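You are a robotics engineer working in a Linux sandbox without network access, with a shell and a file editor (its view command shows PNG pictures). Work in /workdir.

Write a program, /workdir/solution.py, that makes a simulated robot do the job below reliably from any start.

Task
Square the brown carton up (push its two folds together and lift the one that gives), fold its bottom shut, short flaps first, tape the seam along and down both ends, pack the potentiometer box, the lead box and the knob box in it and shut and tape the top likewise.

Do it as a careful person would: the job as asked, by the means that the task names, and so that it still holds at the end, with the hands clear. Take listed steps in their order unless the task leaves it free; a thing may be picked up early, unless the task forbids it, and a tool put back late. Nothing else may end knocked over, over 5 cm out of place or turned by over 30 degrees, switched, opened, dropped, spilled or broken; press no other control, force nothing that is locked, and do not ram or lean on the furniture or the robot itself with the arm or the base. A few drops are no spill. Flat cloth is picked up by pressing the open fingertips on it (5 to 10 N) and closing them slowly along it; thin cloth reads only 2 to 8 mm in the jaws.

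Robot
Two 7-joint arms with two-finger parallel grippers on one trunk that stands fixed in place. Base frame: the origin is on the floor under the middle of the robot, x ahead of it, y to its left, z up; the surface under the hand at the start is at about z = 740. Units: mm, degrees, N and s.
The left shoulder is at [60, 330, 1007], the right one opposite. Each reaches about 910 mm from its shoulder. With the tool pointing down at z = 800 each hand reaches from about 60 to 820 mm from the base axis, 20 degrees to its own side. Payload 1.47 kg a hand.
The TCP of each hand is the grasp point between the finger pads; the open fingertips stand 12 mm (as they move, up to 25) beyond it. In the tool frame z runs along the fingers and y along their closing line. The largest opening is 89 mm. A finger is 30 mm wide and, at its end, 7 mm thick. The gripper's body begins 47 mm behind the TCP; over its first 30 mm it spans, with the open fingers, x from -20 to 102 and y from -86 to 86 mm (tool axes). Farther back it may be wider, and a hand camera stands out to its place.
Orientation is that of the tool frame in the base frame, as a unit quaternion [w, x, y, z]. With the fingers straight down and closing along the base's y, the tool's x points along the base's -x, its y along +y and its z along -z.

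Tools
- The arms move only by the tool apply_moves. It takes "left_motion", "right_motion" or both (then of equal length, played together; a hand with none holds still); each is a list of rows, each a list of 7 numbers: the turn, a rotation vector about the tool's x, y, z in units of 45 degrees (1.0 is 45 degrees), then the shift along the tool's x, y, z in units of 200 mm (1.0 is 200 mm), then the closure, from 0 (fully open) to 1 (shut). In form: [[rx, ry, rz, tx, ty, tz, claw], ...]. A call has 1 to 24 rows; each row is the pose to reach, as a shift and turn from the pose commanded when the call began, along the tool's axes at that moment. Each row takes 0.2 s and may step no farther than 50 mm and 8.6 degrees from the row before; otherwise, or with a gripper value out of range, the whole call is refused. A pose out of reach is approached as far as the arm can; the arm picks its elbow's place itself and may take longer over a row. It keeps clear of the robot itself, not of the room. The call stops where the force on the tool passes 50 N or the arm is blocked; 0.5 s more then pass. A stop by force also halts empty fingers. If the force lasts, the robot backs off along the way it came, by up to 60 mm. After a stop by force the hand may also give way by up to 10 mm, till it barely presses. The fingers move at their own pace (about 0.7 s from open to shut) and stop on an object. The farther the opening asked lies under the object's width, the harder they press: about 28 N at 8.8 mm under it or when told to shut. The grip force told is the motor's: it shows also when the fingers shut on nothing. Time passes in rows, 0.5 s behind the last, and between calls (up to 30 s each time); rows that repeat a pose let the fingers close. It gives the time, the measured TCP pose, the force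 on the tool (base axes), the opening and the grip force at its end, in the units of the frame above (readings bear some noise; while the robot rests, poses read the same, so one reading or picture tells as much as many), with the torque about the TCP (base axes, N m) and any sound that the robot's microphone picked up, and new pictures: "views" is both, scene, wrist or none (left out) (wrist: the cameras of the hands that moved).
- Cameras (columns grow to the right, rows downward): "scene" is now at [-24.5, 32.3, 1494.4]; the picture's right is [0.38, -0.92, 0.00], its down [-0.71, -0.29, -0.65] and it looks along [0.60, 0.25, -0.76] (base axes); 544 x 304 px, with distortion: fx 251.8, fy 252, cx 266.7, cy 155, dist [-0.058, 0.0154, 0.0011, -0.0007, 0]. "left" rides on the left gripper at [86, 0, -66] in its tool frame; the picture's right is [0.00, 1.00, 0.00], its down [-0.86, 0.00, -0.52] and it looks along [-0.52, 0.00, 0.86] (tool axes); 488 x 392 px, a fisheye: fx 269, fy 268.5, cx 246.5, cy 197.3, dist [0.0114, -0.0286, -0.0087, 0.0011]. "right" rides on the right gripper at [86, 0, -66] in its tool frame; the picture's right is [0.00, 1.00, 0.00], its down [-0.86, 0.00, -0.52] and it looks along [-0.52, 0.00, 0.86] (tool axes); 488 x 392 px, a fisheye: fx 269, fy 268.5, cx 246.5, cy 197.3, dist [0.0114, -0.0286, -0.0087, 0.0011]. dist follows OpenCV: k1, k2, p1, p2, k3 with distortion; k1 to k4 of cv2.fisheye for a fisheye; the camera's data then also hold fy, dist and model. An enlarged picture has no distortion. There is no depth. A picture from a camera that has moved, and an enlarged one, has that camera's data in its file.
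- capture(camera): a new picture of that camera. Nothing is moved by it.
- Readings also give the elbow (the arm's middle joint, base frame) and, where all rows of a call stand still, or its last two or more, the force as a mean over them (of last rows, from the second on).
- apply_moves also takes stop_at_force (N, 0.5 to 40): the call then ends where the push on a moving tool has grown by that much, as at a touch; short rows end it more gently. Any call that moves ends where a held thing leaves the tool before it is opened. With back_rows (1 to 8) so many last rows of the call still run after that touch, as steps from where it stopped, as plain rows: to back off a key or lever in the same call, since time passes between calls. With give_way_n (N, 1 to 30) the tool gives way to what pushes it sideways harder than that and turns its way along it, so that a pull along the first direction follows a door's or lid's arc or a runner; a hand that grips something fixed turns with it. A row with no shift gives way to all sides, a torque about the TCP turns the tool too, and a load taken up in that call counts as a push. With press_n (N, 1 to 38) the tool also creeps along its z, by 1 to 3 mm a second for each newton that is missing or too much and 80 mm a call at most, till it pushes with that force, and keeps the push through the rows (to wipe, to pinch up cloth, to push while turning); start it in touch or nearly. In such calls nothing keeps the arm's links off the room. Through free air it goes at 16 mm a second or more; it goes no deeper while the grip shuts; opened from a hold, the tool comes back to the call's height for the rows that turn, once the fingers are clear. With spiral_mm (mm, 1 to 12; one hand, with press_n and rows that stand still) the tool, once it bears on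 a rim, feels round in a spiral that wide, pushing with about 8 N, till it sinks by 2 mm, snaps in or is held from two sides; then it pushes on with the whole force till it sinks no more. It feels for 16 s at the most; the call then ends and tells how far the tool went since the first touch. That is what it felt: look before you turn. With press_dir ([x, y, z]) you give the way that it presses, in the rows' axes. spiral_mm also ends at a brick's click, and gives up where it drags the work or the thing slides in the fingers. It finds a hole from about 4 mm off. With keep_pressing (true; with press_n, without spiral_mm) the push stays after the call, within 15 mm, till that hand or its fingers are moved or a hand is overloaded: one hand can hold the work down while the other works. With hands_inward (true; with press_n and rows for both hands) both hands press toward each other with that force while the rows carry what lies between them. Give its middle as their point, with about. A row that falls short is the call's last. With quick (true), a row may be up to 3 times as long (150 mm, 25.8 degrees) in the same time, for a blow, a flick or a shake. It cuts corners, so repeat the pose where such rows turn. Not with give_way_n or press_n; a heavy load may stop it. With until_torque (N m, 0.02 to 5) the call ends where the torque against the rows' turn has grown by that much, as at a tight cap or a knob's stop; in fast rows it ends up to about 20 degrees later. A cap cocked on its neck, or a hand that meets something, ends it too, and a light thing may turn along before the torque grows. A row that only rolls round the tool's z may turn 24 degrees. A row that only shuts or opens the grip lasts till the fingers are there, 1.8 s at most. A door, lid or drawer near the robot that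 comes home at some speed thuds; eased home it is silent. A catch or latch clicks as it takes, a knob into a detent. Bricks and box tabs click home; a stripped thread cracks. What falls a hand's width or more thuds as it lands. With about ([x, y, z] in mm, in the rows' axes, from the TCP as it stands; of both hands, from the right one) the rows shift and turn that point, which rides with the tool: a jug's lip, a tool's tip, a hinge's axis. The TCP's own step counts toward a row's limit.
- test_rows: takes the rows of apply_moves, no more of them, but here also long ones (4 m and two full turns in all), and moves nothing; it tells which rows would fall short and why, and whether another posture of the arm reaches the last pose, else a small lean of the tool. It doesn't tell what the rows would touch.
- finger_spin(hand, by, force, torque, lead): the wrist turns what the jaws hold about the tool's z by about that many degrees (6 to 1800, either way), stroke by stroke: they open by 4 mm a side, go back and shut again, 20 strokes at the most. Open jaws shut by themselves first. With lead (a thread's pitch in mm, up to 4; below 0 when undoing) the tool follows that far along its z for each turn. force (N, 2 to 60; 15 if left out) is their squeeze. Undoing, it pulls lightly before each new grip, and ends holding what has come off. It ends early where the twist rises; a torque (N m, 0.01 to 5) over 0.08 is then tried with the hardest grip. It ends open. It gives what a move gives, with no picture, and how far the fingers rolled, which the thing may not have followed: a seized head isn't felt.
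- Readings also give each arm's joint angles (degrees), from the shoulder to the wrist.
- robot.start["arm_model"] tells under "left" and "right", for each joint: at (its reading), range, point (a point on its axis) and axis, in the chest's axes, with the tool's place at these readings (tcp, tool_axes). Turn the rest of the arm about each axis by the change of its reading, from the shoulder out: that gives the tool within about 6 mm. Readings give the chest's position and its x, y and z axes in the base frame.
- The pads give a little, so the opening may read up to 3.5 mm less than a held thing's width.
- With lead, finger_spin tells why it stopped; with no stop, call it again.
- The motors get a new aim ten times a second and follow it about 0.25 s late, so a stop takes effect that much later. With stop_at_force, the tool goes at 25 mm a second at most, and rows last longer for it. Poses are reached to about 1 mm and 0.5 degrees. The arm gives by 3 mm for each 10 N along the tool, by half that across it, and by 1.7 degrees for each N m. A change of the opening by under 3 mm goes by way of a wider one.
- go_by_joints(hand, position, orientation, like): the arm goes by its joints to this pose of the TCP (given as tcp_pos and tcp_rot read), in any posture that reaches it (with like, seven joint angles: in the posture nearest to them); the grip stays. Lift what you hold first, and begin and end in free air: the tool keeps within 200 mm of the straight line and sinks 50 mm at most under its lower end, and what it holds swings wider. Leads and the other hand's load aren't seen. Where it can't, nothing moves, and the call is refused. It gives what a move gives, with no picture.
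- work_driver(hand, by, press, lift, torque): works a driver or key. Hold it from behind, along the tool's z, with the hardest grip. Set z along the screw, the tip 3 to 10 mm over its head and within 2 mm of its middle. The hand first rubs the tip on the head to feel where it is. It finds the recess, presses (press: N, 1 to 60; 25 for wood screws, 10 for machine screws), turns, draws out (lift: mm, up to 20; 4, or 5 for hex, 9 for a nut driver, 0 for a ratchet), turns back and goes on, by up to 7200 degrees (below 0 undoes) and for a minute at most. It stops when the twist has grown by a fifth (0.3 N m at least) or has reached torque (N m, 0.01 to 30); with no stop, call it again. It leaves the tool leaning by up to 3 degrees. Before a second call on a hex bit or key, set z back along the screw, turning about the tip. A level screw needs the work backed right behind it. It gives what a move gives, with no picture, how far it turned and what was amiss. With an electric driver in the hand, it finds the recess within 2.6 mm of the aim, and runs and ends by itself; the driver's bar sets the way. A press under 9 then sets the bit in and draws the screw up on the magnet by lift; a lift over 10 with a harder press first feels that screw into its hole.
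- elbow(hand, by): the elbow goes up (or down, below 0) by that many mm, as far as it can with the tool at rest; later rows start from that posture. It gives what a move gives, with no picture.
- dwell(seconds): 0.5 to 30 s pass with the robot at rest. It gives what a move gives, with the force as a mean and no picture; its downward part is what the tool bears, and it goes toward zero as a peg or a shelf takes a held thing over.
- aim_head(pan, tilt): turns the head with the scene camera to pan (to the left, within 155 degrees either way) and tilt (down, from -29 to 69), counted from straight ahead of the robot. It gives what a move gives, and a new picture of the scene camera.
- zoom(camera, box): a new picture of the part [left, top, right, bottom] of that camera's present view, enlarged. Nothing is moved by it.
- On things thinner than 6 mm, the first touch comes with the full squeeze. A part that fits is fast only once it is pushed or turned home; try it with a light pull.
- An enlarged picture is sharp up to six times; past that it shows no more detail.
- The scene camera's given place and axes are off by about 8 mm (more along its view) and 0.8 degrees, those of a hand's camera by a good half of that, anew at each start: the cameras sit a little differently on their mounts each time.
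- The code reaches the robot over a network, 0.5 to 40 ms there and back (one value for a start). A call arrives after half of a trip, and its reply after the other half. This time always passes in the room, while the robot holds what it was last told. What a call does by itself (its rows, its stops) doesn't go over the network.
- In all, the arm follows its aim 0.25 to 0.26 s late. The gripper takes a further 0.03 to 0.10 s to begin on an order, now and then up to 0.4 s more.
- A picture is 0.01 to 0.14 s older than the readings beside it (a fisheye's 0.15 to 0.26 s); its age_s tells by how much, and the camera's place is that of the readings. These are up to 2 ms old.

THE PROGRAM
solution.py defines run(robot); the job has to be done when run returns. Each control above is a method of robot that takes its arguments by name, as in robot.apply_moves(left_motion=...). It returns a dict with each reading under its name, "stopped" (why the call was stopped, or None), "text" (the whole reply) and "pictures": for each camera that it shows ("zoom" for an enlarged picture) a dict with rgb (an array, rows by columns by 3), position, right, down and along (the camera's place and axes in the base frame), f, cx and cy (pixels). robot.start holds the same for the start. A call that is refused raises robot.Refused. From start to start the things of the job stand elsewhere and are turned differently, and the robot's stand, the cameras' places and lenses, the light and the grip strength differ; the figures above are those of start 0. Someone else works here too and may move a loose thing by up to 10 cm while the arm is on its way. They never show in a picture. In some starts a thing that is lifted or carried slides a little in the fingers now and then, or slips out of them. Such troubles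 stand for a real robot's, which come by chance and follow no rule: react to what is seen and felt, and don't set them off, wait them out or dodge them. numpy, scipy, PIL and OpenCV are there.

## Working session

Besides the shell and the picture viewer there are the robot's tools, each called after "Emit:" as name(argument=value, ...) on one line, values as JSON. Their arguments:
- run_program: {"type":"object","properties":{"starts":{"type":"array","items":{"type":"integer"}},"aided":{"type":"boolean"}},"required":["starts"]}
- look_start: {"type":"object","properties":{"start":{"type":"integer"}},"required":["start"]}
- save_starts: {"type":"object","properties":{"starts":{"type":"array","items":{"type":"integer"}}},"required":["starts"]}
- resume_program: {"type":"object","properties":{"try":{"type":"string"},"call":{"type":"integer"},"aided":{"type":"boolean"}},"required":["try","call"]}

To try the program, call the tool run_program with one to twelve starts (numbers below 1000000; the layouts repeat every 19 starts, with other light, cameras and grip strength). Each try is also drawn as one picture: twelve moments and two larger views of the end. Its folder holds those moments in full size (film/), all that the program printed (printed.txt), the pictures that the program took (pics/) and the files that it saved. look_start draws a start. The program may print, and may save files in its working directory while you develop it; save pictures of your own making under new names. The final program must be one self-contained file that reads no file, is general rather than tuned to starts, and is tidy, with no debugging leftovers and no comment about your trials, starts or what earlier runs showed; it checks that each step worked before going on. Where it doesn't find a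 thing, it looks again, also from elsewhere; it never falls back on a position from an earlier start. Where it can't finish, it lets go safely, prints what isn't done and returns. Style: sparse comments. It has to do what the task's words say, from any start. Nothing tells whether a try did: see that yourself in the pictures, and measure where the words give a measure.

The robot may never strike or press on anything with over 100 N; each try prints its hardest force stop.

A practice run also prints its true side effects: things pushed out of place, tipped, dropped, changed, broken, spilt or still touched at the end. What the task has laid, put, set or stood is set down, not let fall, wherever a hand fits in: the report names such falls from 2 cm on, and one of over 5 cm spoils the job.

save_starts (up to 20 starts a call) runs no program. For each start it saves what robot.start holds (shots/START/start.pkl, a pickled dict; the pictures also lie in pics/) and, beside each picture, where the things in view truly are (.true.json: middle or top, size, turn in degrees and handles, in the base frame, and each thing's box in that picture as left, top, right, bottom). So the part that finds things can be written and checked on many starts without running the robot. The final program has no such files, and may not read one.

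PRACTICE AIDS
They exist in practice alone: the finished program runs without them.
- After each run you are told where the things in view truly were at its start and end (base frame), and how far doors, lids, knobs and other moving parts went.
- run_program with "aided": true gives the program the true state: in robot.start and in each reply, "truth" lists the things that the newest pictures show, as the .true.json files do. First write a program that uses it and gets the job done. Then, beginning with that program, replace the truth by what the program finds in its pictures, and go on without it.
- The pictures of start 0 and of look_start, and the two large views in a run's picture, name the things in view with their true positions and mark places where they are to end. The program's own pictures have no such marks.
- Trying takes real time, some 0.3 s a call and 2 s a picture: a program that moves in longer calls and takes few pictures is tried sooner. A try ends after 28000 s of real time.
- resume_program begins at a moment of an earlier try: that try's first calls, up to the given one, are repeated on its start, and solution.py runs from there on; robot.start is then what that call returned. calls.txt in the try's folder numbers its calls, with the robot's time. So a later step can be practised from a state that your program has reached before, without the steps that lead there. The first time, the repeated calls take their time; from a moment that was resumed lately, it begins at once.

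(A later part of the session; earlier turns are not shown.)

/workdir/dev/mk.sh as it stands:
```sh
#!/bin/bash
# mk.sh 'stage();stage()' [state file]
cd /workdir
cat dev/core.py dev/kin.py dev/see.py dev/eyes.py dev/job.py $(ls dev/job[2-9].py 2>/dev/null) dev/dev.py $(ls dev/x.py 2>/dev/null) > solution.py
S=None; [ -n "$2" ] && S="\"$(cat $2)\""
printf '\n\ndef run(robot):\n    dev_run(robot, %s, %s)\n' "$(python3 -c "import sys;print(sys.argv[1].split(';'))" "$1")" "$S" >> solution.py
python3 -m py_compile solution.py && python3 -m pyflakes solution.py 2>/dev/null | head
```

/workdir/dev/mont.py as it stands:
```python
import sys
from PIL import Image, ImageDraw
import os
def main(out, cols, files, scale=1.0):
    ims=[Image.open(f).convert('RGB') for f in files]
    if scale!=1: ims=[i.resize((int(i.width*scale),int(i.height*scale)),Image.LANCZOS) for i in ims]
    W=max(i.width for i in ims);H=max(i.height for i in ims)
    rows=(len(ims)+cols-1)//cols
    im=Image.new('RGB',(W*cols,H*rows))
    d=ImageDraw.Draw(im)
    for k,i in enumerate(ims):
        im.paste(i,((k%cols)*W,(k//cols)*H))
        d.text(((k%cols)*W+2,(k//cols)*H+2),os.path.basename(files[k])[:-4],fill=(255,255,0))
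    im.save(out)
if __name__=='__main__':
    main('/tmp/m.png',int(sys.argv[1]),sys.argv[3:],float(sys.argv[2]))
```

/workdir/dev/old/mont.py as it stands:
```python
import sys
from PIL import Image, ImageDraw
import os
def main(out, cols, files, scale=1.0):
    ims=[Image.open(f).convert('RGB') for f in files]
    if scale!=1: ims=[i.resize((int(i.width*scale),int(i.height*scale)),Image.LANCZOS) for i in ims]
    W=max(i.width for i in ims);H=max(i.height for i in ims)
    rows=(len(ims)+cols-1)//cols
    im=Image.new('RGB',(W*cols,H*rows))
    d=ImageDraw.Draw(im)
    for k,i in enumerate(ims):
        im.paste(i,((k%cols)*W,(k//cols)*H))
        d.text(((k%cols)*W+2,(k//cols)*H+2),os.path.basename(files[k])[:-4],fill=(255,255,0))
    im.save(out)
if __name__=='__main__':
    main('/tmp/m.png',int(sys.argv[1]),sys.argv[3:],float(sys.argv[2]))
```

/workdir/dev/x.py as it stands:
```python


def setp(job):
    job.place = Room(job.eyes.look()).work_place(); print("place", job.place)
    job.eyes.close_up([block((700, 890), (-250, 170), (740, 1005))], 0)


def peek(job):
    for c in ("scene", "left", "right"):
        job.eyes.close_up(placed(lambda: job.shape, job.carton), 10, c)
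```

```bash
cd /workdir; cat dev/see.py
```

```text
def project(pic, points):
    c = (np.atleast_2d(points) - pic["position"]) @ np.array([pic["right"], pic["down"], pic["along"]]).T
    if pic.get("model") == "fisheye":
        r = np.hypot(c[:, 0], c[:, 1]) + 1e-9
        t = np.minimum(np.arctan2(r, c[:, 2]), 1.3)
        xy = c[:, :2] * (t * np.polyval([*pic["dist"][::-1], 1], t * t) / r)[:, None]
    else:
        xy = c[:, :2] / np.maximum(c[:, 2:], 1)
        if "dist" in pic:
            r2 = np.minimum((xy * xy).sum(1), 3)
            xy = xy * np.polyval([pic["dist"][1], pic["dist"][0], 1], r2)[:, None]
    return xy * [pic["f"], pic.get("fy", pic["f"])] + [pic["cx"], pic["cy"]]


def remount(pic, error):
    """The picture's camera, turned (degrees) and shifted (mm) in its own axes."""
    axes = np.array([pic["right"], pic["down"], pic["along"]]).T
    right, down, along = (axes @ Rot.from_rotvec(error[:3], degrees=True).as_matrix()).T
    return {**pic, "position": pic["position"] + axes @ error[3:], "right": right, "down": down, "along": along}


def sample(image, uv):
    uv = uv.astype(np.float32)
    return cv2.remap(image, uv[..., 0], uv[..., 1], cv2.INTER_LINEAR)


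def inside(pic, uv, margin=1):
    return ((uv > margin) & (uv < np.array(pic["rgb"].shape[1::-1]) - 1 - margin)).all(-1)


def lattice(xs, ys, z):
    return np.stack(np.meshgrid(xs, ys, [z], indexing="ij"), -1)[:, :, 0].astype(float)


def plan_view(pic, image, grid):
    return sample(image, project(pic, grid.reshape(-1, 3)).reshape(*grid.shape[:2], 2))


def chroma(rgb):
    r, g, b = np.moveaxis(np.log(cv2.GaussianBlur(rgb.astype(np.float32), (0, 0), 0.7) + 4), 2, 0)
    return np.dstack([r - g, g - b, np.maximum(np.maximum(r, g), b)])


def colour(pic, name):
    """How much each pixel is of that colour, judged against the table's."""
    a, b, light = np.moveaxis(pic["tint"], 2, 0)
    lit = ramp(light, -2.1, -1.6)
    if name == "dark":
        return ramp(light, -0.35, -1.15) * ramp(np.maximum(abs(a + 0.07), abs(b + 0.17)), 0.5, 0.3)
    if name == "blue":
        return ramp(a + b, -0.7, -1.0) * lit
    if name == "yellow":
        return ramp(b - 2 * a, 0.2, 0.5) * ramp(b, 0.3, 0.5) * lit
    if name == "red":
        return ramp(a - b, 0.25, 0.6) * lit
    if name == "orange":
        return ramp(a, 0.14, 0.24) * ramp(b, 0.2, 0.36) * ramp(b - 2 * a, 0.45, 0.25) * ramp(a - b, 0.4, 0.2) * lit
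    if name == "gun":
        return np.maximum(colour(pic, "red"), colour(pic, "orange"))
    return ramp(a, 0.025, 0.1) * ramp(a - b, 0.45, 0.25) * ramp(b - 2 * a, 0.35, 0.15) * lit * (1 - colour(pic, "orange"))


def outline(shapes):
    """Points round a union of convex shapes: their two corners, the share between these, the normal."""
    corners, first = np.vstack(shapes), np.cumsum([0] + [len(s) for s in shapes])
    rings = [k + cv2.convexHull(s.astype(np.float32), returnPoints=False)[:, 0] for k, s in zip(first, shapes)]
    i, j = np.concatenate(rings), np.concatenate([np.roll(r, -1) for r in rings])
    d = corners[j] - corners[i]
    length = np.linalg.norm(d, axis=1) + 1e-9
    normal = d[:, ::-1] * [1, -1] / length[:, None]
    count = np.clip(length / 4, 1, 150).astype(int)
    e = np.repeat(np.arange(len(i)), count)
    t = np.concatenate([(np.arange(n) + 0.5) / n for n in count])[:, None]
    beyond = (corners[i[e]] + t * d[e] + normal[e]) @ normal.T > (corners[i] * normal).sum(1)
    ends = np.cumsum([0] + [len(r) for r in rings])
    free = np.all([beyond[:, a:b].any(1) for a, b in zip(ends, ends[1:])], 0)
    return i[e][free], j[e][free], t[free], normal[e][free]


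def fit(masks, draw, expected, spread, reaches, start=None):
    """The values at which the shapes that draw gives for each mask lie on its edges, and the least share that does in any direction."""
    expected, spread = np.array(expected, float), np.array(spread, float)
    x = np.array(expected if start is None else start, float)
    for reach in reaches:
        drawn = [draw(x + d) for d in np.vstack([0 * spread, np.diag(spread) / 100])]
        half = max(4, int(reach * 0.6))
        s = np.arange(-2 * reach - half, 2 * reach + half + 1) / 2
        slopes, misses, steps, normals = [], [], [], []
        for k, mask in enumerate(masks):
            i, j, t, n = outline(drawn[0][k])
            points = [(1 - t) * c[i] + t * c[j] for c in (np.vstack(d[k]) for d in drawn)]
            seen = inside({"rgb": mask}, points[0], 4)
            if not seen.any():
                continue
            profile = sample(mask, np.clip(points[0][:, None] + n[:, None] * s[:, None], 0, np.array(mask.shape[::-1]) - 1))
            kernel = np.r_[np.ones(half), 0, -np.ones(half)] / half
            step = np.lib.stride_tricks.sliding_window_view(profile, len(kernel), 1) @ kernel
            best = (step * (1 - 0.3 * (s[half:-half] / reach) ** 2)).argmax(1)
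            slopes.append(np.stack([((p - points[0]) * n).sum(1) * 100 for p in points[1:]], 1)[seen])
            normals.append(n[seen])
            misses.append(s[half:-half][best][seen])
            steps.append(step[np.arange(len(best)), best][seen])
        if not slopes:
            return x, 0.0
        J, miss, strength = np.vstack(slopes), np.concatenate(misses), ramp(np.concatenate(steps), 0.2, 0.6)
        change = np.zeros(len(x))
        for _ in range(5):
            w = 0.2 * strength / (1 + ((miss - J @ change) / (0.25 * reach)) ** 2) ** 2
            change = np.linalg.solve(J.T * w @ J + np.eye(len(x)), J.T * w @ miss - (x - expected) / spread)
        x += change * spread
    held = strength * (abs(miss - J @ change) < 2.5)
    facing = (np.vstack(normals) @ drum(0, 0, 1, (0,))[:15, :2].T) ** 4
    return x, float((held @ facing / (facing.sum(0) + 3)).min())


def block(x, y, z):
    return np.array([[a, b, c] for a in x for b in y for c in z], float)


def drum(x, y, radius, z):
    t = np.radians(np.arange(0, 360, 12))
    return np.array([[x + radius * math.cos(a), y + radius * math.sin(a), c] for a in t for c in z])


def finger_tips(p, R, width):
    return [block((-15, 15), (s * width / 2, s * (width / 2 + 7)), (tip(width) - 24, tip(width))) @ R.T + p for s in (1, -1)]


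def placed(model, values):
    return [s @ turn(Z, values[2]).T + [values[0], values[1], TABLE] for s in model(*values[3:])]


def box_model():
    return [block((-57.5, 57.5), (-26, 26), (0, 40))]


def gun_model():
    return [drum(35.5, 9, 53, (5, 54)), block((-152, -26), (-28, -6), (16, 42))]


def rise(angle):
    """Direction of a short wall of the lying carton, which rises from flat by angle."""
    return math.sin(math.radians(angle)) * Z - math.cos(math.radians(angle)) * Y


def flat_model():
    return [block((-49, 49), (-185, 185), (0, 10)), block((-125, 125), (-180, 180), (0, 10))]


def carton_plates(skew, upper=(0, 0, 0, 0), lower=(0, 0, 0, 0)):
    """The carton about its middle, its seam along x; the near, far, left and right flaps are folded in by these angles."""
    across, plates = turn(Z, skew) @ Y, []
    walls = (-110 * X, across, 75, 47), (110 * X, -across, 75, 47), (75 * across, X, 110, 51), (-75 * across, -X, 110, 51)
    for (middle, along, half, hinge), *angles in zip(walls, upper, lower):
        out = np.cross(Z, along)
        plates.append(block((-half - 1, half + 1), (0, 3.5), (-hinge, hinge)) @ [along, out, Z] + middle)
        for s, a in zip((1, -1), np.radians(angles)):
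            up = s * math.cos(a) * Z - math.sin(a) * out
            flap = block((3 - half, half - 3), (-1.75, 1.75), (0, 75.5)) @ [along, np.cross(up, along), up]
            plates.append(flap + middle + 1.75 * out + s * hinge * Z)
    return plates


def tube_model(angle):
    """The opened carton about the long wall that it lies on; angle is that of its short walls."""
    return [p @ [Y, Z, X] + 75 * rise(angle) + 3.5 * Z for p in carton_plates(90 - angle)]


def standing_model(middle):
    """The carton with its walls' middle at that height, by its skew and its upper flaps' angles."""
    lower = [0 if middle > 100 else 90] * 4
    return lambda skew, *upper: [p + middle * Z for p in carton_plates(skew, upper, lower)]


def lying_model():
    """The carton on a short wall, its open end towards the robot."""
    return [p @ [Z, Y, -X] + 113.5 * Z for p in carton_plates(0, lower=[90] * 4)]
```

```bash
cd /workdir; ls runs/049_start3/pics | tr '\n' ' '; python3 dev/mont.py 2 1 runs/049_start3/pics/157_zoom.png runs/049_start3/pics/278_zoom.png runs/049_start3/pics/280_zoom.png runs/049_start3/pics/282_zoom.png
```

```text
157_zoom.json 157_zoom.png 158_scene.json 158_scene.png 159_zoom.json 159_zoom.png 160_zoom.json 160_zoom.png 164_zoom.json 164_zoom.png 176_zoom.json 176_zoom.png 181_zoom.json 181_zoom.png 185_scene.json 185_scene.png 192_zoom.json 192_zoom.png 196_zoom.json 196_zoom.png 200_scene.json 200_scene.png 205_zoom.json 205_zoom.png 206_scene.json 206_scene.png 207_zoom.json 207_zoom.png 208_zoom.json 208_zoom.png 211_right.json 211_right.png 212_zoom.json 212_zoom.png 220_zoom.json 220_zoom.png 223_zoom.json 223_zoom.png 225_scene.json 225_scene.png 256_scene.json 256_scene.png 277_zoom.json 277_zoom.png 278_zoom.json 278_zoom.png 279_left.json 279_left.png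 280_zoom.json 280_zoom.png 281_right.json 281_right.png 282_zoom.json 282_zoom.png 286_zoom.json 286_zoom.png 298_zoom.json 298_zoom.png 299_scene.json 299_scene.png 300_zoom.json 300_zoom.png 301_zoom.json 301_zoom.png 302_zoom.json 302_zoom.png 303_left.json 303_left.png 304_left.json 304_left.png 305_zoom.json 305_zoom.png 309_zoom.json 309_zoom.png 320_zoom.json 320_zoom.png 324_zoom.json 324_zoom.png 337_zoom.json 337_zoom.png 341_zoom.json 341_zoom.png 343_scene.json 343_scene.png 349_zoom.json 349_zoom.png 
```

View /tmp/m.png

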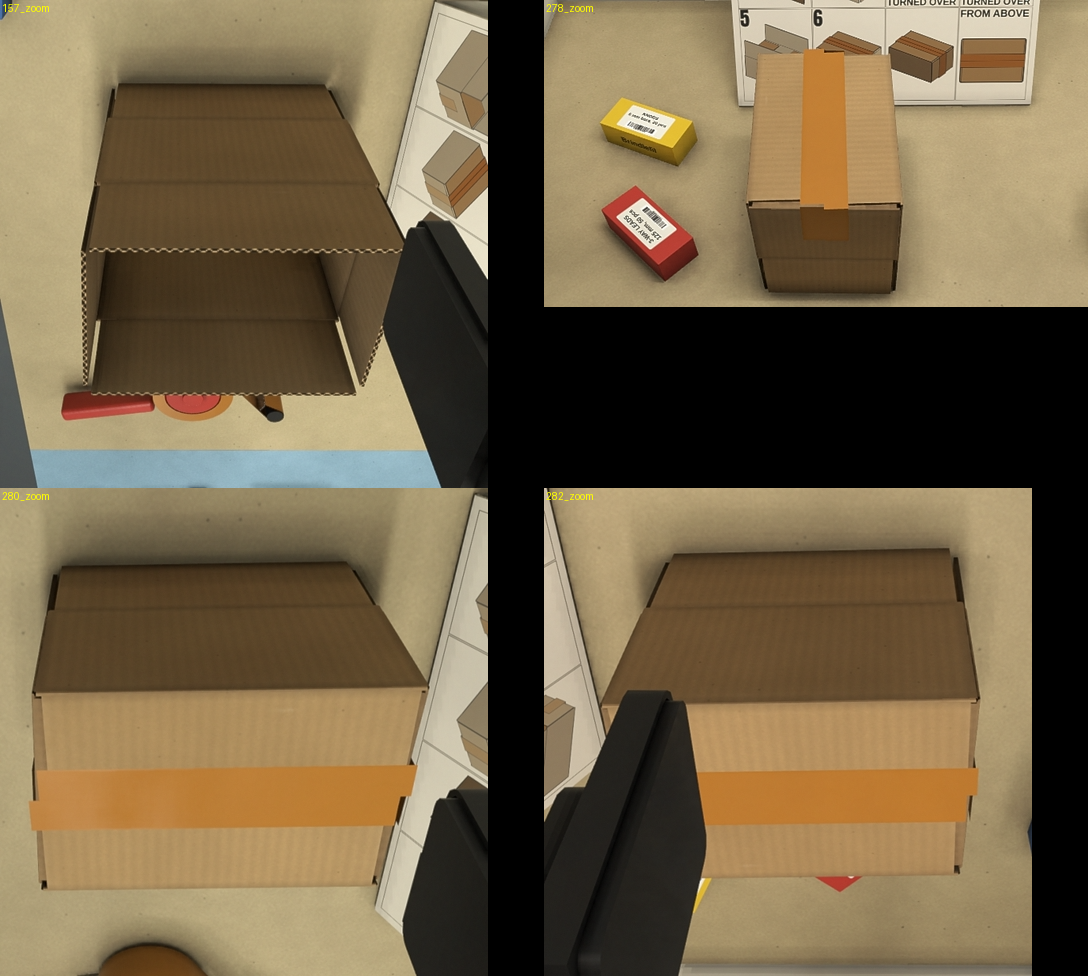

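```bash
cd /workdir; python3 dev/mont.py 2 1.5 runs/049_start3/pics/159_zoom.png runs/049_start3/pics/160_zoom.png runs/049_start3/pics/298_zoom.png runs/049_start3/pics/349_zoom.png; ls runs/049_start3/
```

```text
calls.txt
film
film.png
fit_133.png
fit_137.png
fit_148.png
fit_152.png
fit_161.png
fit_165.png
fit_173.png
fit_175.png
fit_176.png
fit_180.png
fit_190.png
fit_239.png
fit_248.png
fit_259.png
fit_261.png
fit_262.png
fit_263.png
fit_266.png
fit_270.png
fit_280.png
fit_284.png
fit_296.png
fit_300.png
fit_308.png
grip_0288.png
pics
printed.txt
solution.py
state_cut126.txt
state_end.txt
state_fold_longON_FLAPS0.txt
state_fold_shortON_FLAPS0162.txt
state_peekjob.txt
state_setpjob.txt
state_splay.txt
state_straightenON_FLAPS.txt
state_tapeON_FLAPS44.txt
state_turn_over.txt
```

View /tmp/m.png

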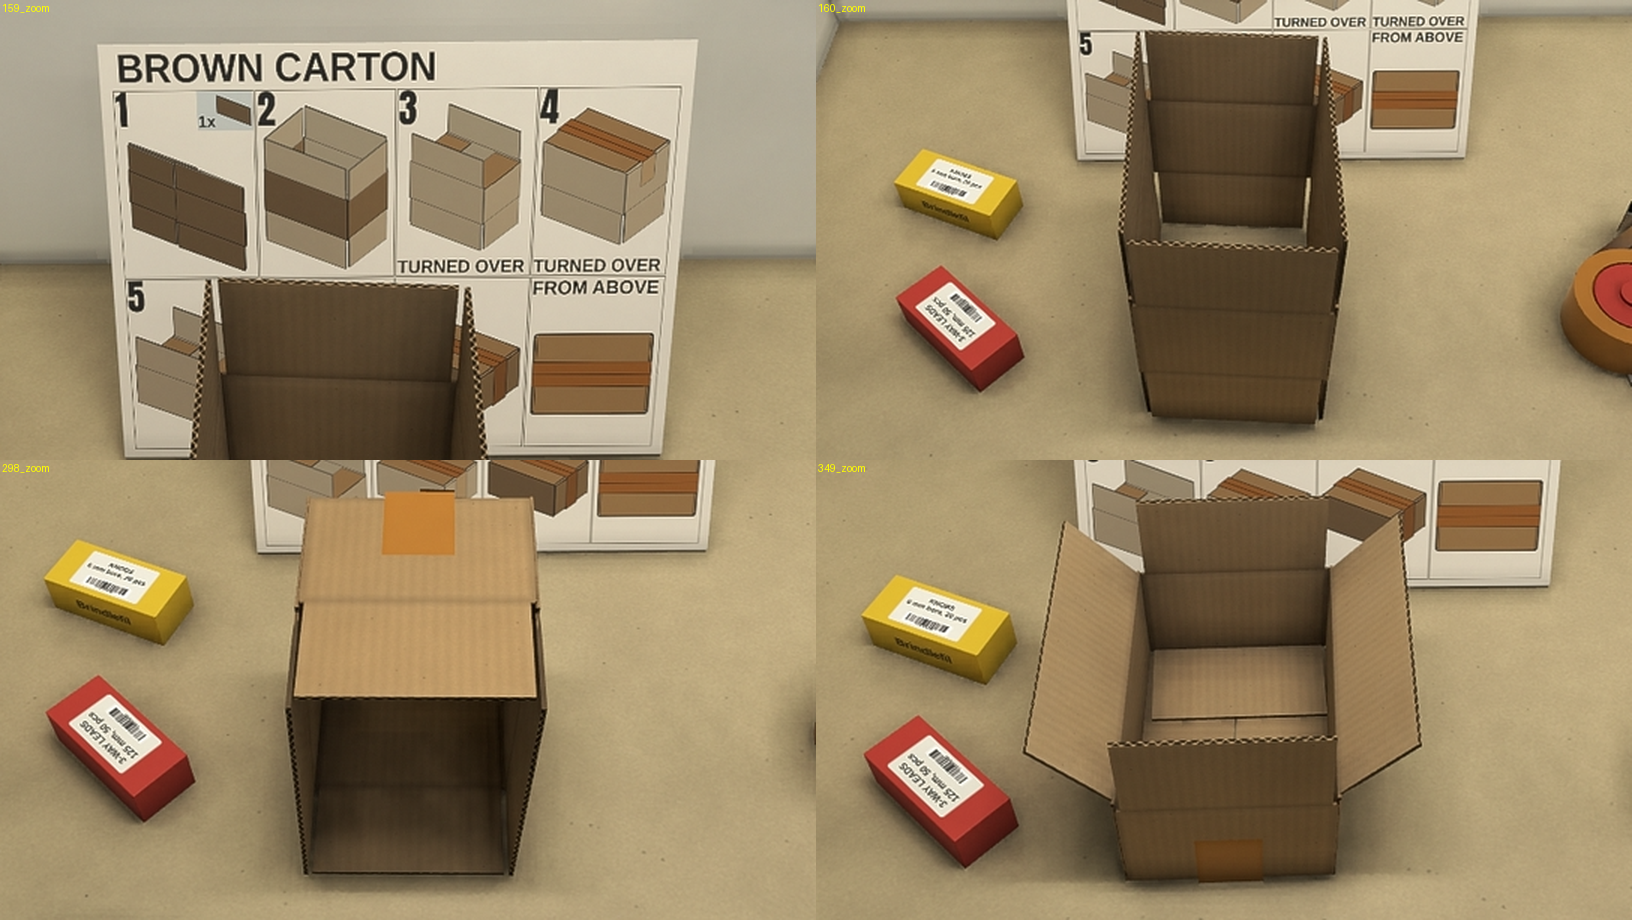

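```bash
cd /workdir
dev/mk.sh 'fill();fold_short(ON_BOTTOM,40,112);tuck(ON_BOTTOM,40);fold_long(ON_BOTTOM,40);tape(ON_BOTTOM,44)' runs/049_start3/state_end.txt; cat dev/last.sh; cat dev/dry.py | head -130
```

```text
#!/bin/bash
ls -d /workdir/runs/* | tail -1
import sys,pickle,glob,json
src=''.join(open('/workdir/dev/%s.py'%n).read() for n in ('core','kin','see','eyes','job','job2','job3'))
exec(src)
np.set_printoptions(precision=0,suppress=True,linewidth=170)
st=pickle.load(open('/workdir/shots/%s/start.pkl'%(sys.argv[1] if len(sys.argv)>1 else 17),'rb'))
KK={h:Chain(st,h) for h in HANDS}
def links(h,q):
    p,R,pts,ax=KK[h].forward(q); top=p-247*R[:,2]
    return [(pts[0],pts[2],62),(pts[2],pts[3],58),(pts[3],pts[4],58),(pts[4],top,52),(top,p-100*R[:,2],42),(p-60*R[:,2],p+10*R[:,2],18),(p+R@[92,0,-83],p+R@[40,0,-150],20),(p+R@[0,-55,-60],p+R@[0,55,-60],18),(p+R@[-42,0,-90],p+R@[-42,0,-110],13)]
def segd(a,b,c,d):
    t=np.linspace(0,1,7)[:,None]
    return np.linalg.norm((a+(b-a)*t)[:,None]-(c+(d-c)*t)[None],axis=2).min()
VERBOSE=len(sys.argv)>3
class Fake:
    Refused=RuntimeError
    def __init__(s):
        s.q={h:np.array(st[h+'_joint angles'],float) for h in HANDS}; s.w={h:89. for h in HANDS}; s.t=0; s.calls=0; s.reset(); s.start={**st,**s.reply()}; s.thing=22
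    def reset(s): s.stat=dict(wall=0,lim={h:99 for h in HANDS},miss=0,gap=999,mast=999,low=9999,step=0,sink=9999,j4=0)
    def reply(s):
        r=dict(clock=s.t,stopped=None,text='heard: rip snap',pictures={}); s.calls+=1
        for h in HANDS:
            p,R,_,_=KK[h].forward(s.q[h])
            r.update({h+'_tcp_pos':p,h+'_tcp_rot':to_quat(R),h+'_width':s.w[h],h+'_joint angles':s.q[h].copy(),h+'_wrist_force':np.array([0,30.*SIDE[h],10])})
        return r
    def check(s,hs,jump=False):
        S=s.stat
        for h in hs:
            q=s.q[h];K=KK[h];p,R,pts,ax=K.forward(q)
            if h=='left': S['wall']=max(S['wall'],pts[3,1]+100*abs(ax[3,1])+55,pts[4,1]+80,(HAND@R.T+p)[:,1].max())
            m=np.minimum(q-K.lo,K.hi-q)
            if m.min()<S['lim'][h]%100: S['lim'][h]=int(m.min())+100*(m.argmin()+1)
            S['mast']=min(S['mast'],*[np.hypot(*(pts[3]+(pts[4]-pts[3])*t)[:2]) for t in (0,.3,.6,1)])
            S['j4']=max(S['j4'],q[3]); S['low']=min(S['low'],pts[4,2],pts[3,2])
            if jump: S['sink']=min(S['sink'],p[2])
        S['gap']=min(S['gap'],*[segd(a,b,c,d)-r-t for a,b,r in links('left',s.q['left'])[2:] for c,d,t in links('right',s.q['right'])[2:]]) if np.linalg.norm(KK['left'].forward(s.q['left'])[0]-KK['right'].forward(s.q['right'])[0])<420 else S['gap']
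    def apply_moves(s,**kw):
        hs=[h for h in HANDS if h+'_motion' in kw]; P={h:KK[h].forward(s.q[h])[:2] for h in hs}
        n=len(kw[hs[0]+'_motion']); assert n<=24
        for i in range(n):
            for h in hs:
                r=np.array(kw[h+'_motion'][i]); p=P[h][0]+P[h][1]@r[3:6]*200; R=P[h][1]@Rot.from_rotvec(r[:3]*45,degrees=True).as_matrix()
                prev=np.array(kw[h+'_motion'][i-1]) if i else np.zeros(7)
                assert np.linalg.norm(r[3:6]-prev[3:6])*200<=50 and np.linalg.norm(rotvec(Rot.from_rotvec(prev[:3]*45,degrees=True).as_matrix().T@Rot.from_rotvec(r[:3]*45,degrees=True).as_matrix()))<=8.6
                q,m=KK[h].inverse(p,R,s.q[h],8); s.stat['step']=max(s.stat['step'],np.abs(q-s.q[h]).max()); s.q[h]=q; s.stat['miss']=max(s.stat['miss'],m)
                s.w[h]=max(89*(1-r[6]),{'left':51,'right':22}[h])
            if i%2==0 or i==n-1: s.check(hs)
        s.t+=0.2*n+0.5; s.flag('rows',hs)
        return s.reply()
    def go_by_joints(s,hand,position,orientation,like):
        q,m=KK[hand].inverse(np.array(position),from_quat(orientation),like); s.stat['miss']=max(s.stat['miss'],m); q0=s.q[hand]
        for t in np.linspace(0,1,13): s.q[hand]=q0+(q-q0)*t; s.check([hand],True)
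        s.t+=3; s.flag('jump from %s'%q0,[hand])
        return s.reply()
    def flag(s,tag,hs):
        S=s.stat; now=dict(wall=S['wall']>468 and round(S['wall']),miss=S['miss']>3 and round(S['miss']),gap=S['gap']<15 and round(S['gap']),mast=S['mast']<135 and round(S['mast']),step=S['step']>30 and round(S['step']))
        new={k:v for k,v in now.items() if v and v!=S.get('_'+k)}
        for k,v in new.items(): S['_'+k]=v
        if new and VERBOSE:
            import traceback
            print('     ',new,tag,[f.name for f in traceback.extract_stack() if f.filename=='<string>' and f.name not in ('call','play','move','hover','jump','jump_upright','prepare')][-2:],*['%s %s %s'%(h[0],KK[h].forward(s.q[h])[0],s.q[h]) for h in hs])
    def dwell(s,seconds): s.t+=seconds; return s.reply()
    def aim_head(s,**k): return s.reply()
def note(*a): pass
state=snap=note_grip=note_roll=note
class Dry(Job):
    def see(self,what,hue,model,guess,spread=(),**kw):
        return np.array(self.things.get(what,guess),float)
    def unmoved(self,*a): return True
    def save(self,n): pass
    def check_grip(self):
        self.arms.hover(right=[self.hand_for(ON_SHOW)] * 3, mm=30, deg=6, holding=True)
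_plan=Chain.plan
def plan2(self,poses,wrist=80):
    c,q=_plan(self,poses,wrist)
    if VERBOSE and c>70:
        import traceback
        print('   cost %.0f'%c,'lr'[self.side<0],q,[f.name for f in traceback.extract_stack() if f.filename=='<string>'][-6:-2])
        if len(sys.argv)>4:
          for first in range(20 if self.side>0 else -40,161,20):
            s,m=self.posture(*poses[0][:2],first,wrist); q=s; out=[]
            for p,R,_ in poses:
                q,m=self.inverse(p,R,q,4); _,_,P,ax=self.forward(q)
                out.append([max(P[3,1]+100*abs(ax[3,1])+55,P[4,1]+80),-min(np.hypot(*(P[3]+(P[4]-P[3])*t)[:2]) for t in (0,.3,.6,1)),-P[3,2],-np.minimum(q-self.lo,self.hi-q).min(),-abs(q[5]),m])
            print('        ',s,'wall,mast,elbow z,lim,j6,miss',np.abs(np.max(out,0)),q)
    return c,q
Chain.plan=plan2
def make(place,things={}):
    R=Fake(); J=Dry(R); J.things=dict(things); J.place=np.array(place,float); J.gun=np.array([520,-330,10.]); J.shape=[]
    def force(h):
        if J.held is None: return 40*KK[h].forward(R.q[h])[1][:,0]+40*Z
        f=sys._getframe(1).f_locals
        return f['F'][1]@f['n']*f['push'] if 'push' in f else np.zeros(3)
    J.arms.force=force
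    return R,J
def stage(R,tag,f):
    R.reset(); t=R.t; c=R.calls
    try: f(); e=''
    except Failed as x: e=str(x)
    S=R.stat; print('%-12s j4 %3.0f'%(tag,S['j4']),file=sys.stderr) if S['j4']>166 else 0; print('%-12s wall %3.0f lim %s %s miss %3.0f gap %3.0f mast %3.0f low %4.0f sink %4.0f step %2.0f  %3.0fs %d calls %s'%(tag,S['wall'],S['lim']['left'],S['lim']['right'],S['miss'],S['gap'],S['mast'],S['low'],S['sink'],S['step'],R.t-t,R.calls-c,e))
def begin(J):
    A=J.arms
    A.jump_upright("right", READY["right"], OUTWARD["right"], 15)
    for first in (-45,135): A.jump_upright("left", np.array([420, 90, 1150.0]), OUTWARD["left"], first)
    J.stand_back()
def whole(place,flat=None):
    R,J=make(place); print('place',place)
    stage(R,'begin',lambda:begin(J))
    J.carton=np.array(flat or [place[0]-50,50,0.])
    stage(R,'pop',lambda:(J.pop_open(),J.stand_back()))
    stage(R,'overfold',lambda:(J.overfold(25,20),J.stand_back()))
    stage(R,'stand',J.stand_up)
    stage(R,'short',lambda:J.fold_short(ON_FLAPS,0,160))
    stage(R,'long',lambda:J.fold_long(ON_FLAPS,0))
    stage(R,'tape',lambda:J.tape(ON_FLAPS,47))
    stage(R,'turn',J.turn_over)
    stage(R,'splay',J.splay)
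    stage(R,'short',lambda:J.fold_short(ON_BOTTOM,40,112))
    stage(R,'tuck',lambda:J.tuck(ON_BOTTOM,40))
    stage(R,'long',lambda:J.fold_long(ON_BOTTOM,40))
    stage(R,'tape',lambda:J.tape(ON_BOTTOM,47))
if __name__=='__main__':
    for pl in eval(sys.argv[2]): whole(pl)
```

Emit:
resume_program(try="049_start3", call=308, aided=true)

```text
start 3: the program ran to its end; ended at 507 s after 13 calls; force stops 0; side effects: none; picture: runs/050_start3/film.png
truly, at the start (base frame, mm): brown carton middle [418.0, 37.0, 742.0], turned -90.0 degrees; potentiometer box middle [280.0, 212.0, 760.0], turned 80.0 degrees; brown carton inside top [373.0, 37.0, 818.0], turned -90.0 degrees; lead box middle [473.0, 255.0, 760.0], turned 47.0 degrees; knob box middle [639.0, 287.0, 760.0], turned -114.0 degrees; brown carton left top flap middle [503.0, 73.0, 748.0], turned to 0.0 degrees (shut 90.0, open 0.0); brown carton front top flap middle [507.0, 37.0, 742.0], turned to 0.0 degrees (shut 90.0, open 0.0); brown carton left wall middle [418.0, 73.0, 748.0], turned to 2.0 degrees (shut 90.0, open 0.0); brown carton back top flap middle [507.0, -113.0, 751.0], turned to 0.0 degrees (shut 90.0, open 0.0); brown carton back wall middle [418.0, -112.0, 751.0], turned to 178.0 degrees (shut 90.0, open 0.0); brown carton left bottom flap middle [333.0, 73.0, 748.0], turned to 0.0 degrees (shut 90.0, open 0.0); brown carton front bottom flap middle [329.0, 37.0, 742.0], turned to 0.0 degrees (shut 90.0, open 0.0); brown carton back bottom flap middle [329.0, -112.0, 751.0], turned to 0.0 degrees (shut 90.0, open 0.0); carton leaflet middle [797.0, -38.0, 873.0], turned -90.0 degrees; red tape gun middle [447.0, -374.0, 769.0], turned 10.0 degrees
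truly, at the end (base frame, mm): brown carton middle [496.0, -82.0, 785.0], turned -180.0 degrees; potentiometer box middle [278.0, 224.0, 760.0], turned 82.0 degrees; brown carton inside top [495.0, 7.0, 786.0], turned -180.0 degrees; lead box middle [473.0, 258.0, 760.0], turned 46.0 degrees; knob box middle [639.0, 287.0, 760.0], turned -114.0 degrees; brown carton front top flap middle [496.0, -127.0, 862.0], turned to -0.2 degrees (shut 90.0, open 0.0); brown carton back top flap middle [495.0, 5.0, 940.0], turned to 0.5 degrees (shut 90.0, open 0.0); brown carton right top flap middle [384.0, -59.0, 898.0], turned to 0.1 degrees (shut 90.0, open 0.0); brown carton left top flap middle [607.0, -58.0, 898.0], turned to -0.0 degrees (shut 90.0, open 0.0); brown carton back wall middle [495.0, 51.0, 864.0], turned to 90.0 degrees (shut 90.0, open 0.0)
truly, parts that move: brown carton left top flap turns from 90 (shut) to 0 (open) degrees: 0 at the start, 0 to 0 on the way, -0 at the end; brown carton front top flap turns from 90 (shut) to 0 (open) degrees: 0 at the start, -0.4 to 1.5 on the way, -0.2 at the end; brown carton left wall turns from 90 (shut) to 0 (open) degrees: 2 at the start, 2 to 91 on the way, 90 at the end; brown carton back top flap turns from 90 (shut) to 0 (open) degrees: 0 at the start, 0 to 1.6 on the way, 0.5 at the end; brown carton back wall turns from 90 (shut) to 0 (open) degrees: 178 at the start, 89 to 178 on the way, 90 at the end; brown carton left bottom flap turns from 90 (shut) to 0 (open) degrees: 0 at the start, -0.1 to 150.8 on the way, 87.6 at the end; brown carton front bottom flap turns from 90 (shut) to 0 (open) degrees: 0 at the start, 0 to 90 on the way, 59.4 at the end; brown carton back bottom flap turns from 90 (shut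) to 0 (open) degrees: 0 at the start, 0 to 90.2 on the way, 51.9 at the end
== fill: call 308 t=506
FAILED ['File "<string>", line 1, in <module>', 'File "solution.py", line 1217, in fill', 'File "solution.py", line 1184, in pack', 'File "solution.py", line 692, in see'] <run_path>.Failed: the potentiometer box can't be seen as expected
  failed t=506 l e[0, 0, 1] F[-0.7, -0.9, -0.5] w89 r e[0, 0, 0] F[-1.0, 0.1, 0.5] w89
[ 126.8   15.2 -131.4   83.7   12.   106.    87.5] [ 12.9  -8.8  -3.6  84.1  -0.6 104.8  99. ]
```

```bash
cd /workdir; wc -l runs/049_start3/calls.txt runs/044_start3/calls.txt; head -5 runs/049_start3/calls.txt | cut -c1-200; tail -3 runs/049_start3/calls.txt | cut -c1-200; tail -3 runs/044_start3/calls.txt | cut -c1-200; grep "==" runs/049_start3/printed.txt; grep -n "t=506\|506" runs/049_start3/calls.txt | head -3 | cut -c1-200
```

```text
 308 runs/049_start3/calls.txt
 130 runs/044_start3/calls.txt
 438 total
1 5.4 s go_by_joints
2 7.3 s go_by_joints
3 11.6 s go_by_joints
4 12.3 s apply_moves
5 14.2 s go_by_joints
306 499.5 s go_by_joints
307 500.9 s go_by_joints
308 500.9 s zoom
128 188.2 s capture
129 188.3 s capture
130 188.3 s zoom
== setpjob: call 130 t=188
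== straightenON_FLAPS: call 132 t=188
== fold_shortON_FLAPS0162: call 148 t=211
== fold_longON_FLAPS0: call 161 t=247
== tapeON_FLAPS44: call 175 t=267
== cut126: call 226 t=360
== peekjob: call 239 t=396
== turn_over: call 244 t=396
== splay: call 296 t=470
== end: call 308 t=501
```

View /workdir/runs/050_start3/film.png

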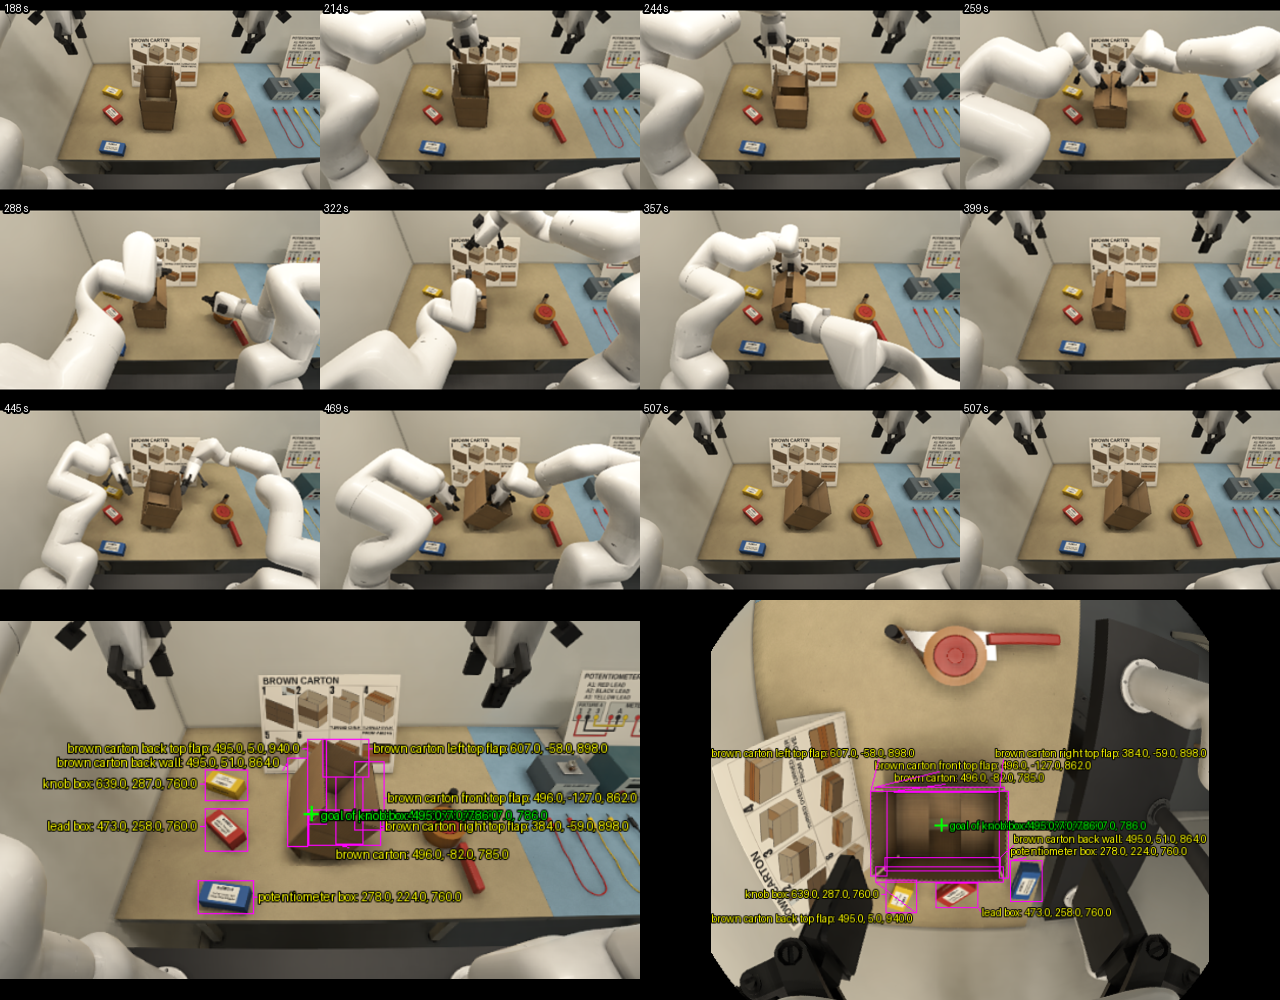

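```bash
cd /workdir; ls runs/050_start3 runs/050_start3/film; sed -n 125,135p runs/050_start3/calls.txt; sed -n '175,240p' runs/050_start3/calls.txt | awk '{printf "%s:%s ", $1,$2}'; echo; sed -n '175,240p' runs/049_start3/calls.txt | awk '{printf "%s:%s ", $1,$2}'
```

```text
runs/050_start3:
calls.txt
film
film.png
fit_310.png
fit_313.png
fit_315.png
fit_318.png
fit_320.png
pics
printed.txt
solution.py
state_fill.txt

runs/050_start3/film:
00_188s.png
01_214s.png
02_244s.png
03_259s.png
04_288s.png
05_322s.png
06_357s.png
07_399s.png
08_445s.png
09_469s.png
10_507s.png
11_507s.png
125 188.0 s zoom
126 188.1 s zoom
127 188.1 s zoom
128 188.2 s capture
129 188.3 s capture
130 188.3 s zoom
131 188.4 s capture
132 188.5 s zoom
133 188.5 s zoom
134 190.3 s go_by_joints
135 192.0 s go_by_joints
175:267.1 176:267.3 177:271.7 178:272.7 179:272.8 180:272.8 181:275.4 182:276.7 183:278.0 184:280.1 185:283.6 186:286.1 187:286.2 188:288.5 189:289.8 190:289.8 191:293.7 192:293.7 193:298.0 194:301.5 195:303.6 196:305.1 197:306.8 198:307.8 199:309.1 200:310.8 201:312.4 202:315.3 203:316.2 204:317.1 205:318.1 206:319.8 207:321.8 208:323.7 209:325.4 210:327.0 211:329.3 212:332.3 213:335.6 214:338.9 215:341.9 216:344.0 217:347.0 218:348.9 219:351.4 220:351.5 221:352.8 222:355.1 223:356.1 224:357.4 225:358.9 226:360.4 227:362.0 228:365.5 229:368.4 230:370.1 231:372.9 232:376.6 233:378.9 234:383.4 235:388.0 236:388.9 237:392.8 238:399.2 239:399.2 240:399.3 
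175:267.1 176:267.3 177:271.7 178:272.7 179:272.8 180:272.8 181:275.4 182:276.7 183:277.9 184:281.7 185:285.4 186:288.0 187:288.0 188:290.3 189:291.4 190:291.5 191:294.9 192:294.9 193:298.0 194:300.9 195:302.9 196:304.5 197:306.2 198:307.1 199:308.5 200:310.2 201:311.7 202:314.7 203:315.6 204:316.5 205:317.5 206:319.2 207:321.1 208:323.1 209:324.8 210:326.3 211:328.7 212:331.6 213:335.0 214:338.3 215:341.2 216:343.4 217:346.4 218:348.3 219:350.6 220:350.7 221:352.0 222:354.3 223:355.3 224:356.6 225:358.1 226:359.7 227:361.2 228:364.7 229:366.9 230:367.9 231:370.8 232:373.8 233:376.0 234:380.5 235:385.1 236:388.2 237:391.1 238:395.7 239:395.7 240:395.8 
```

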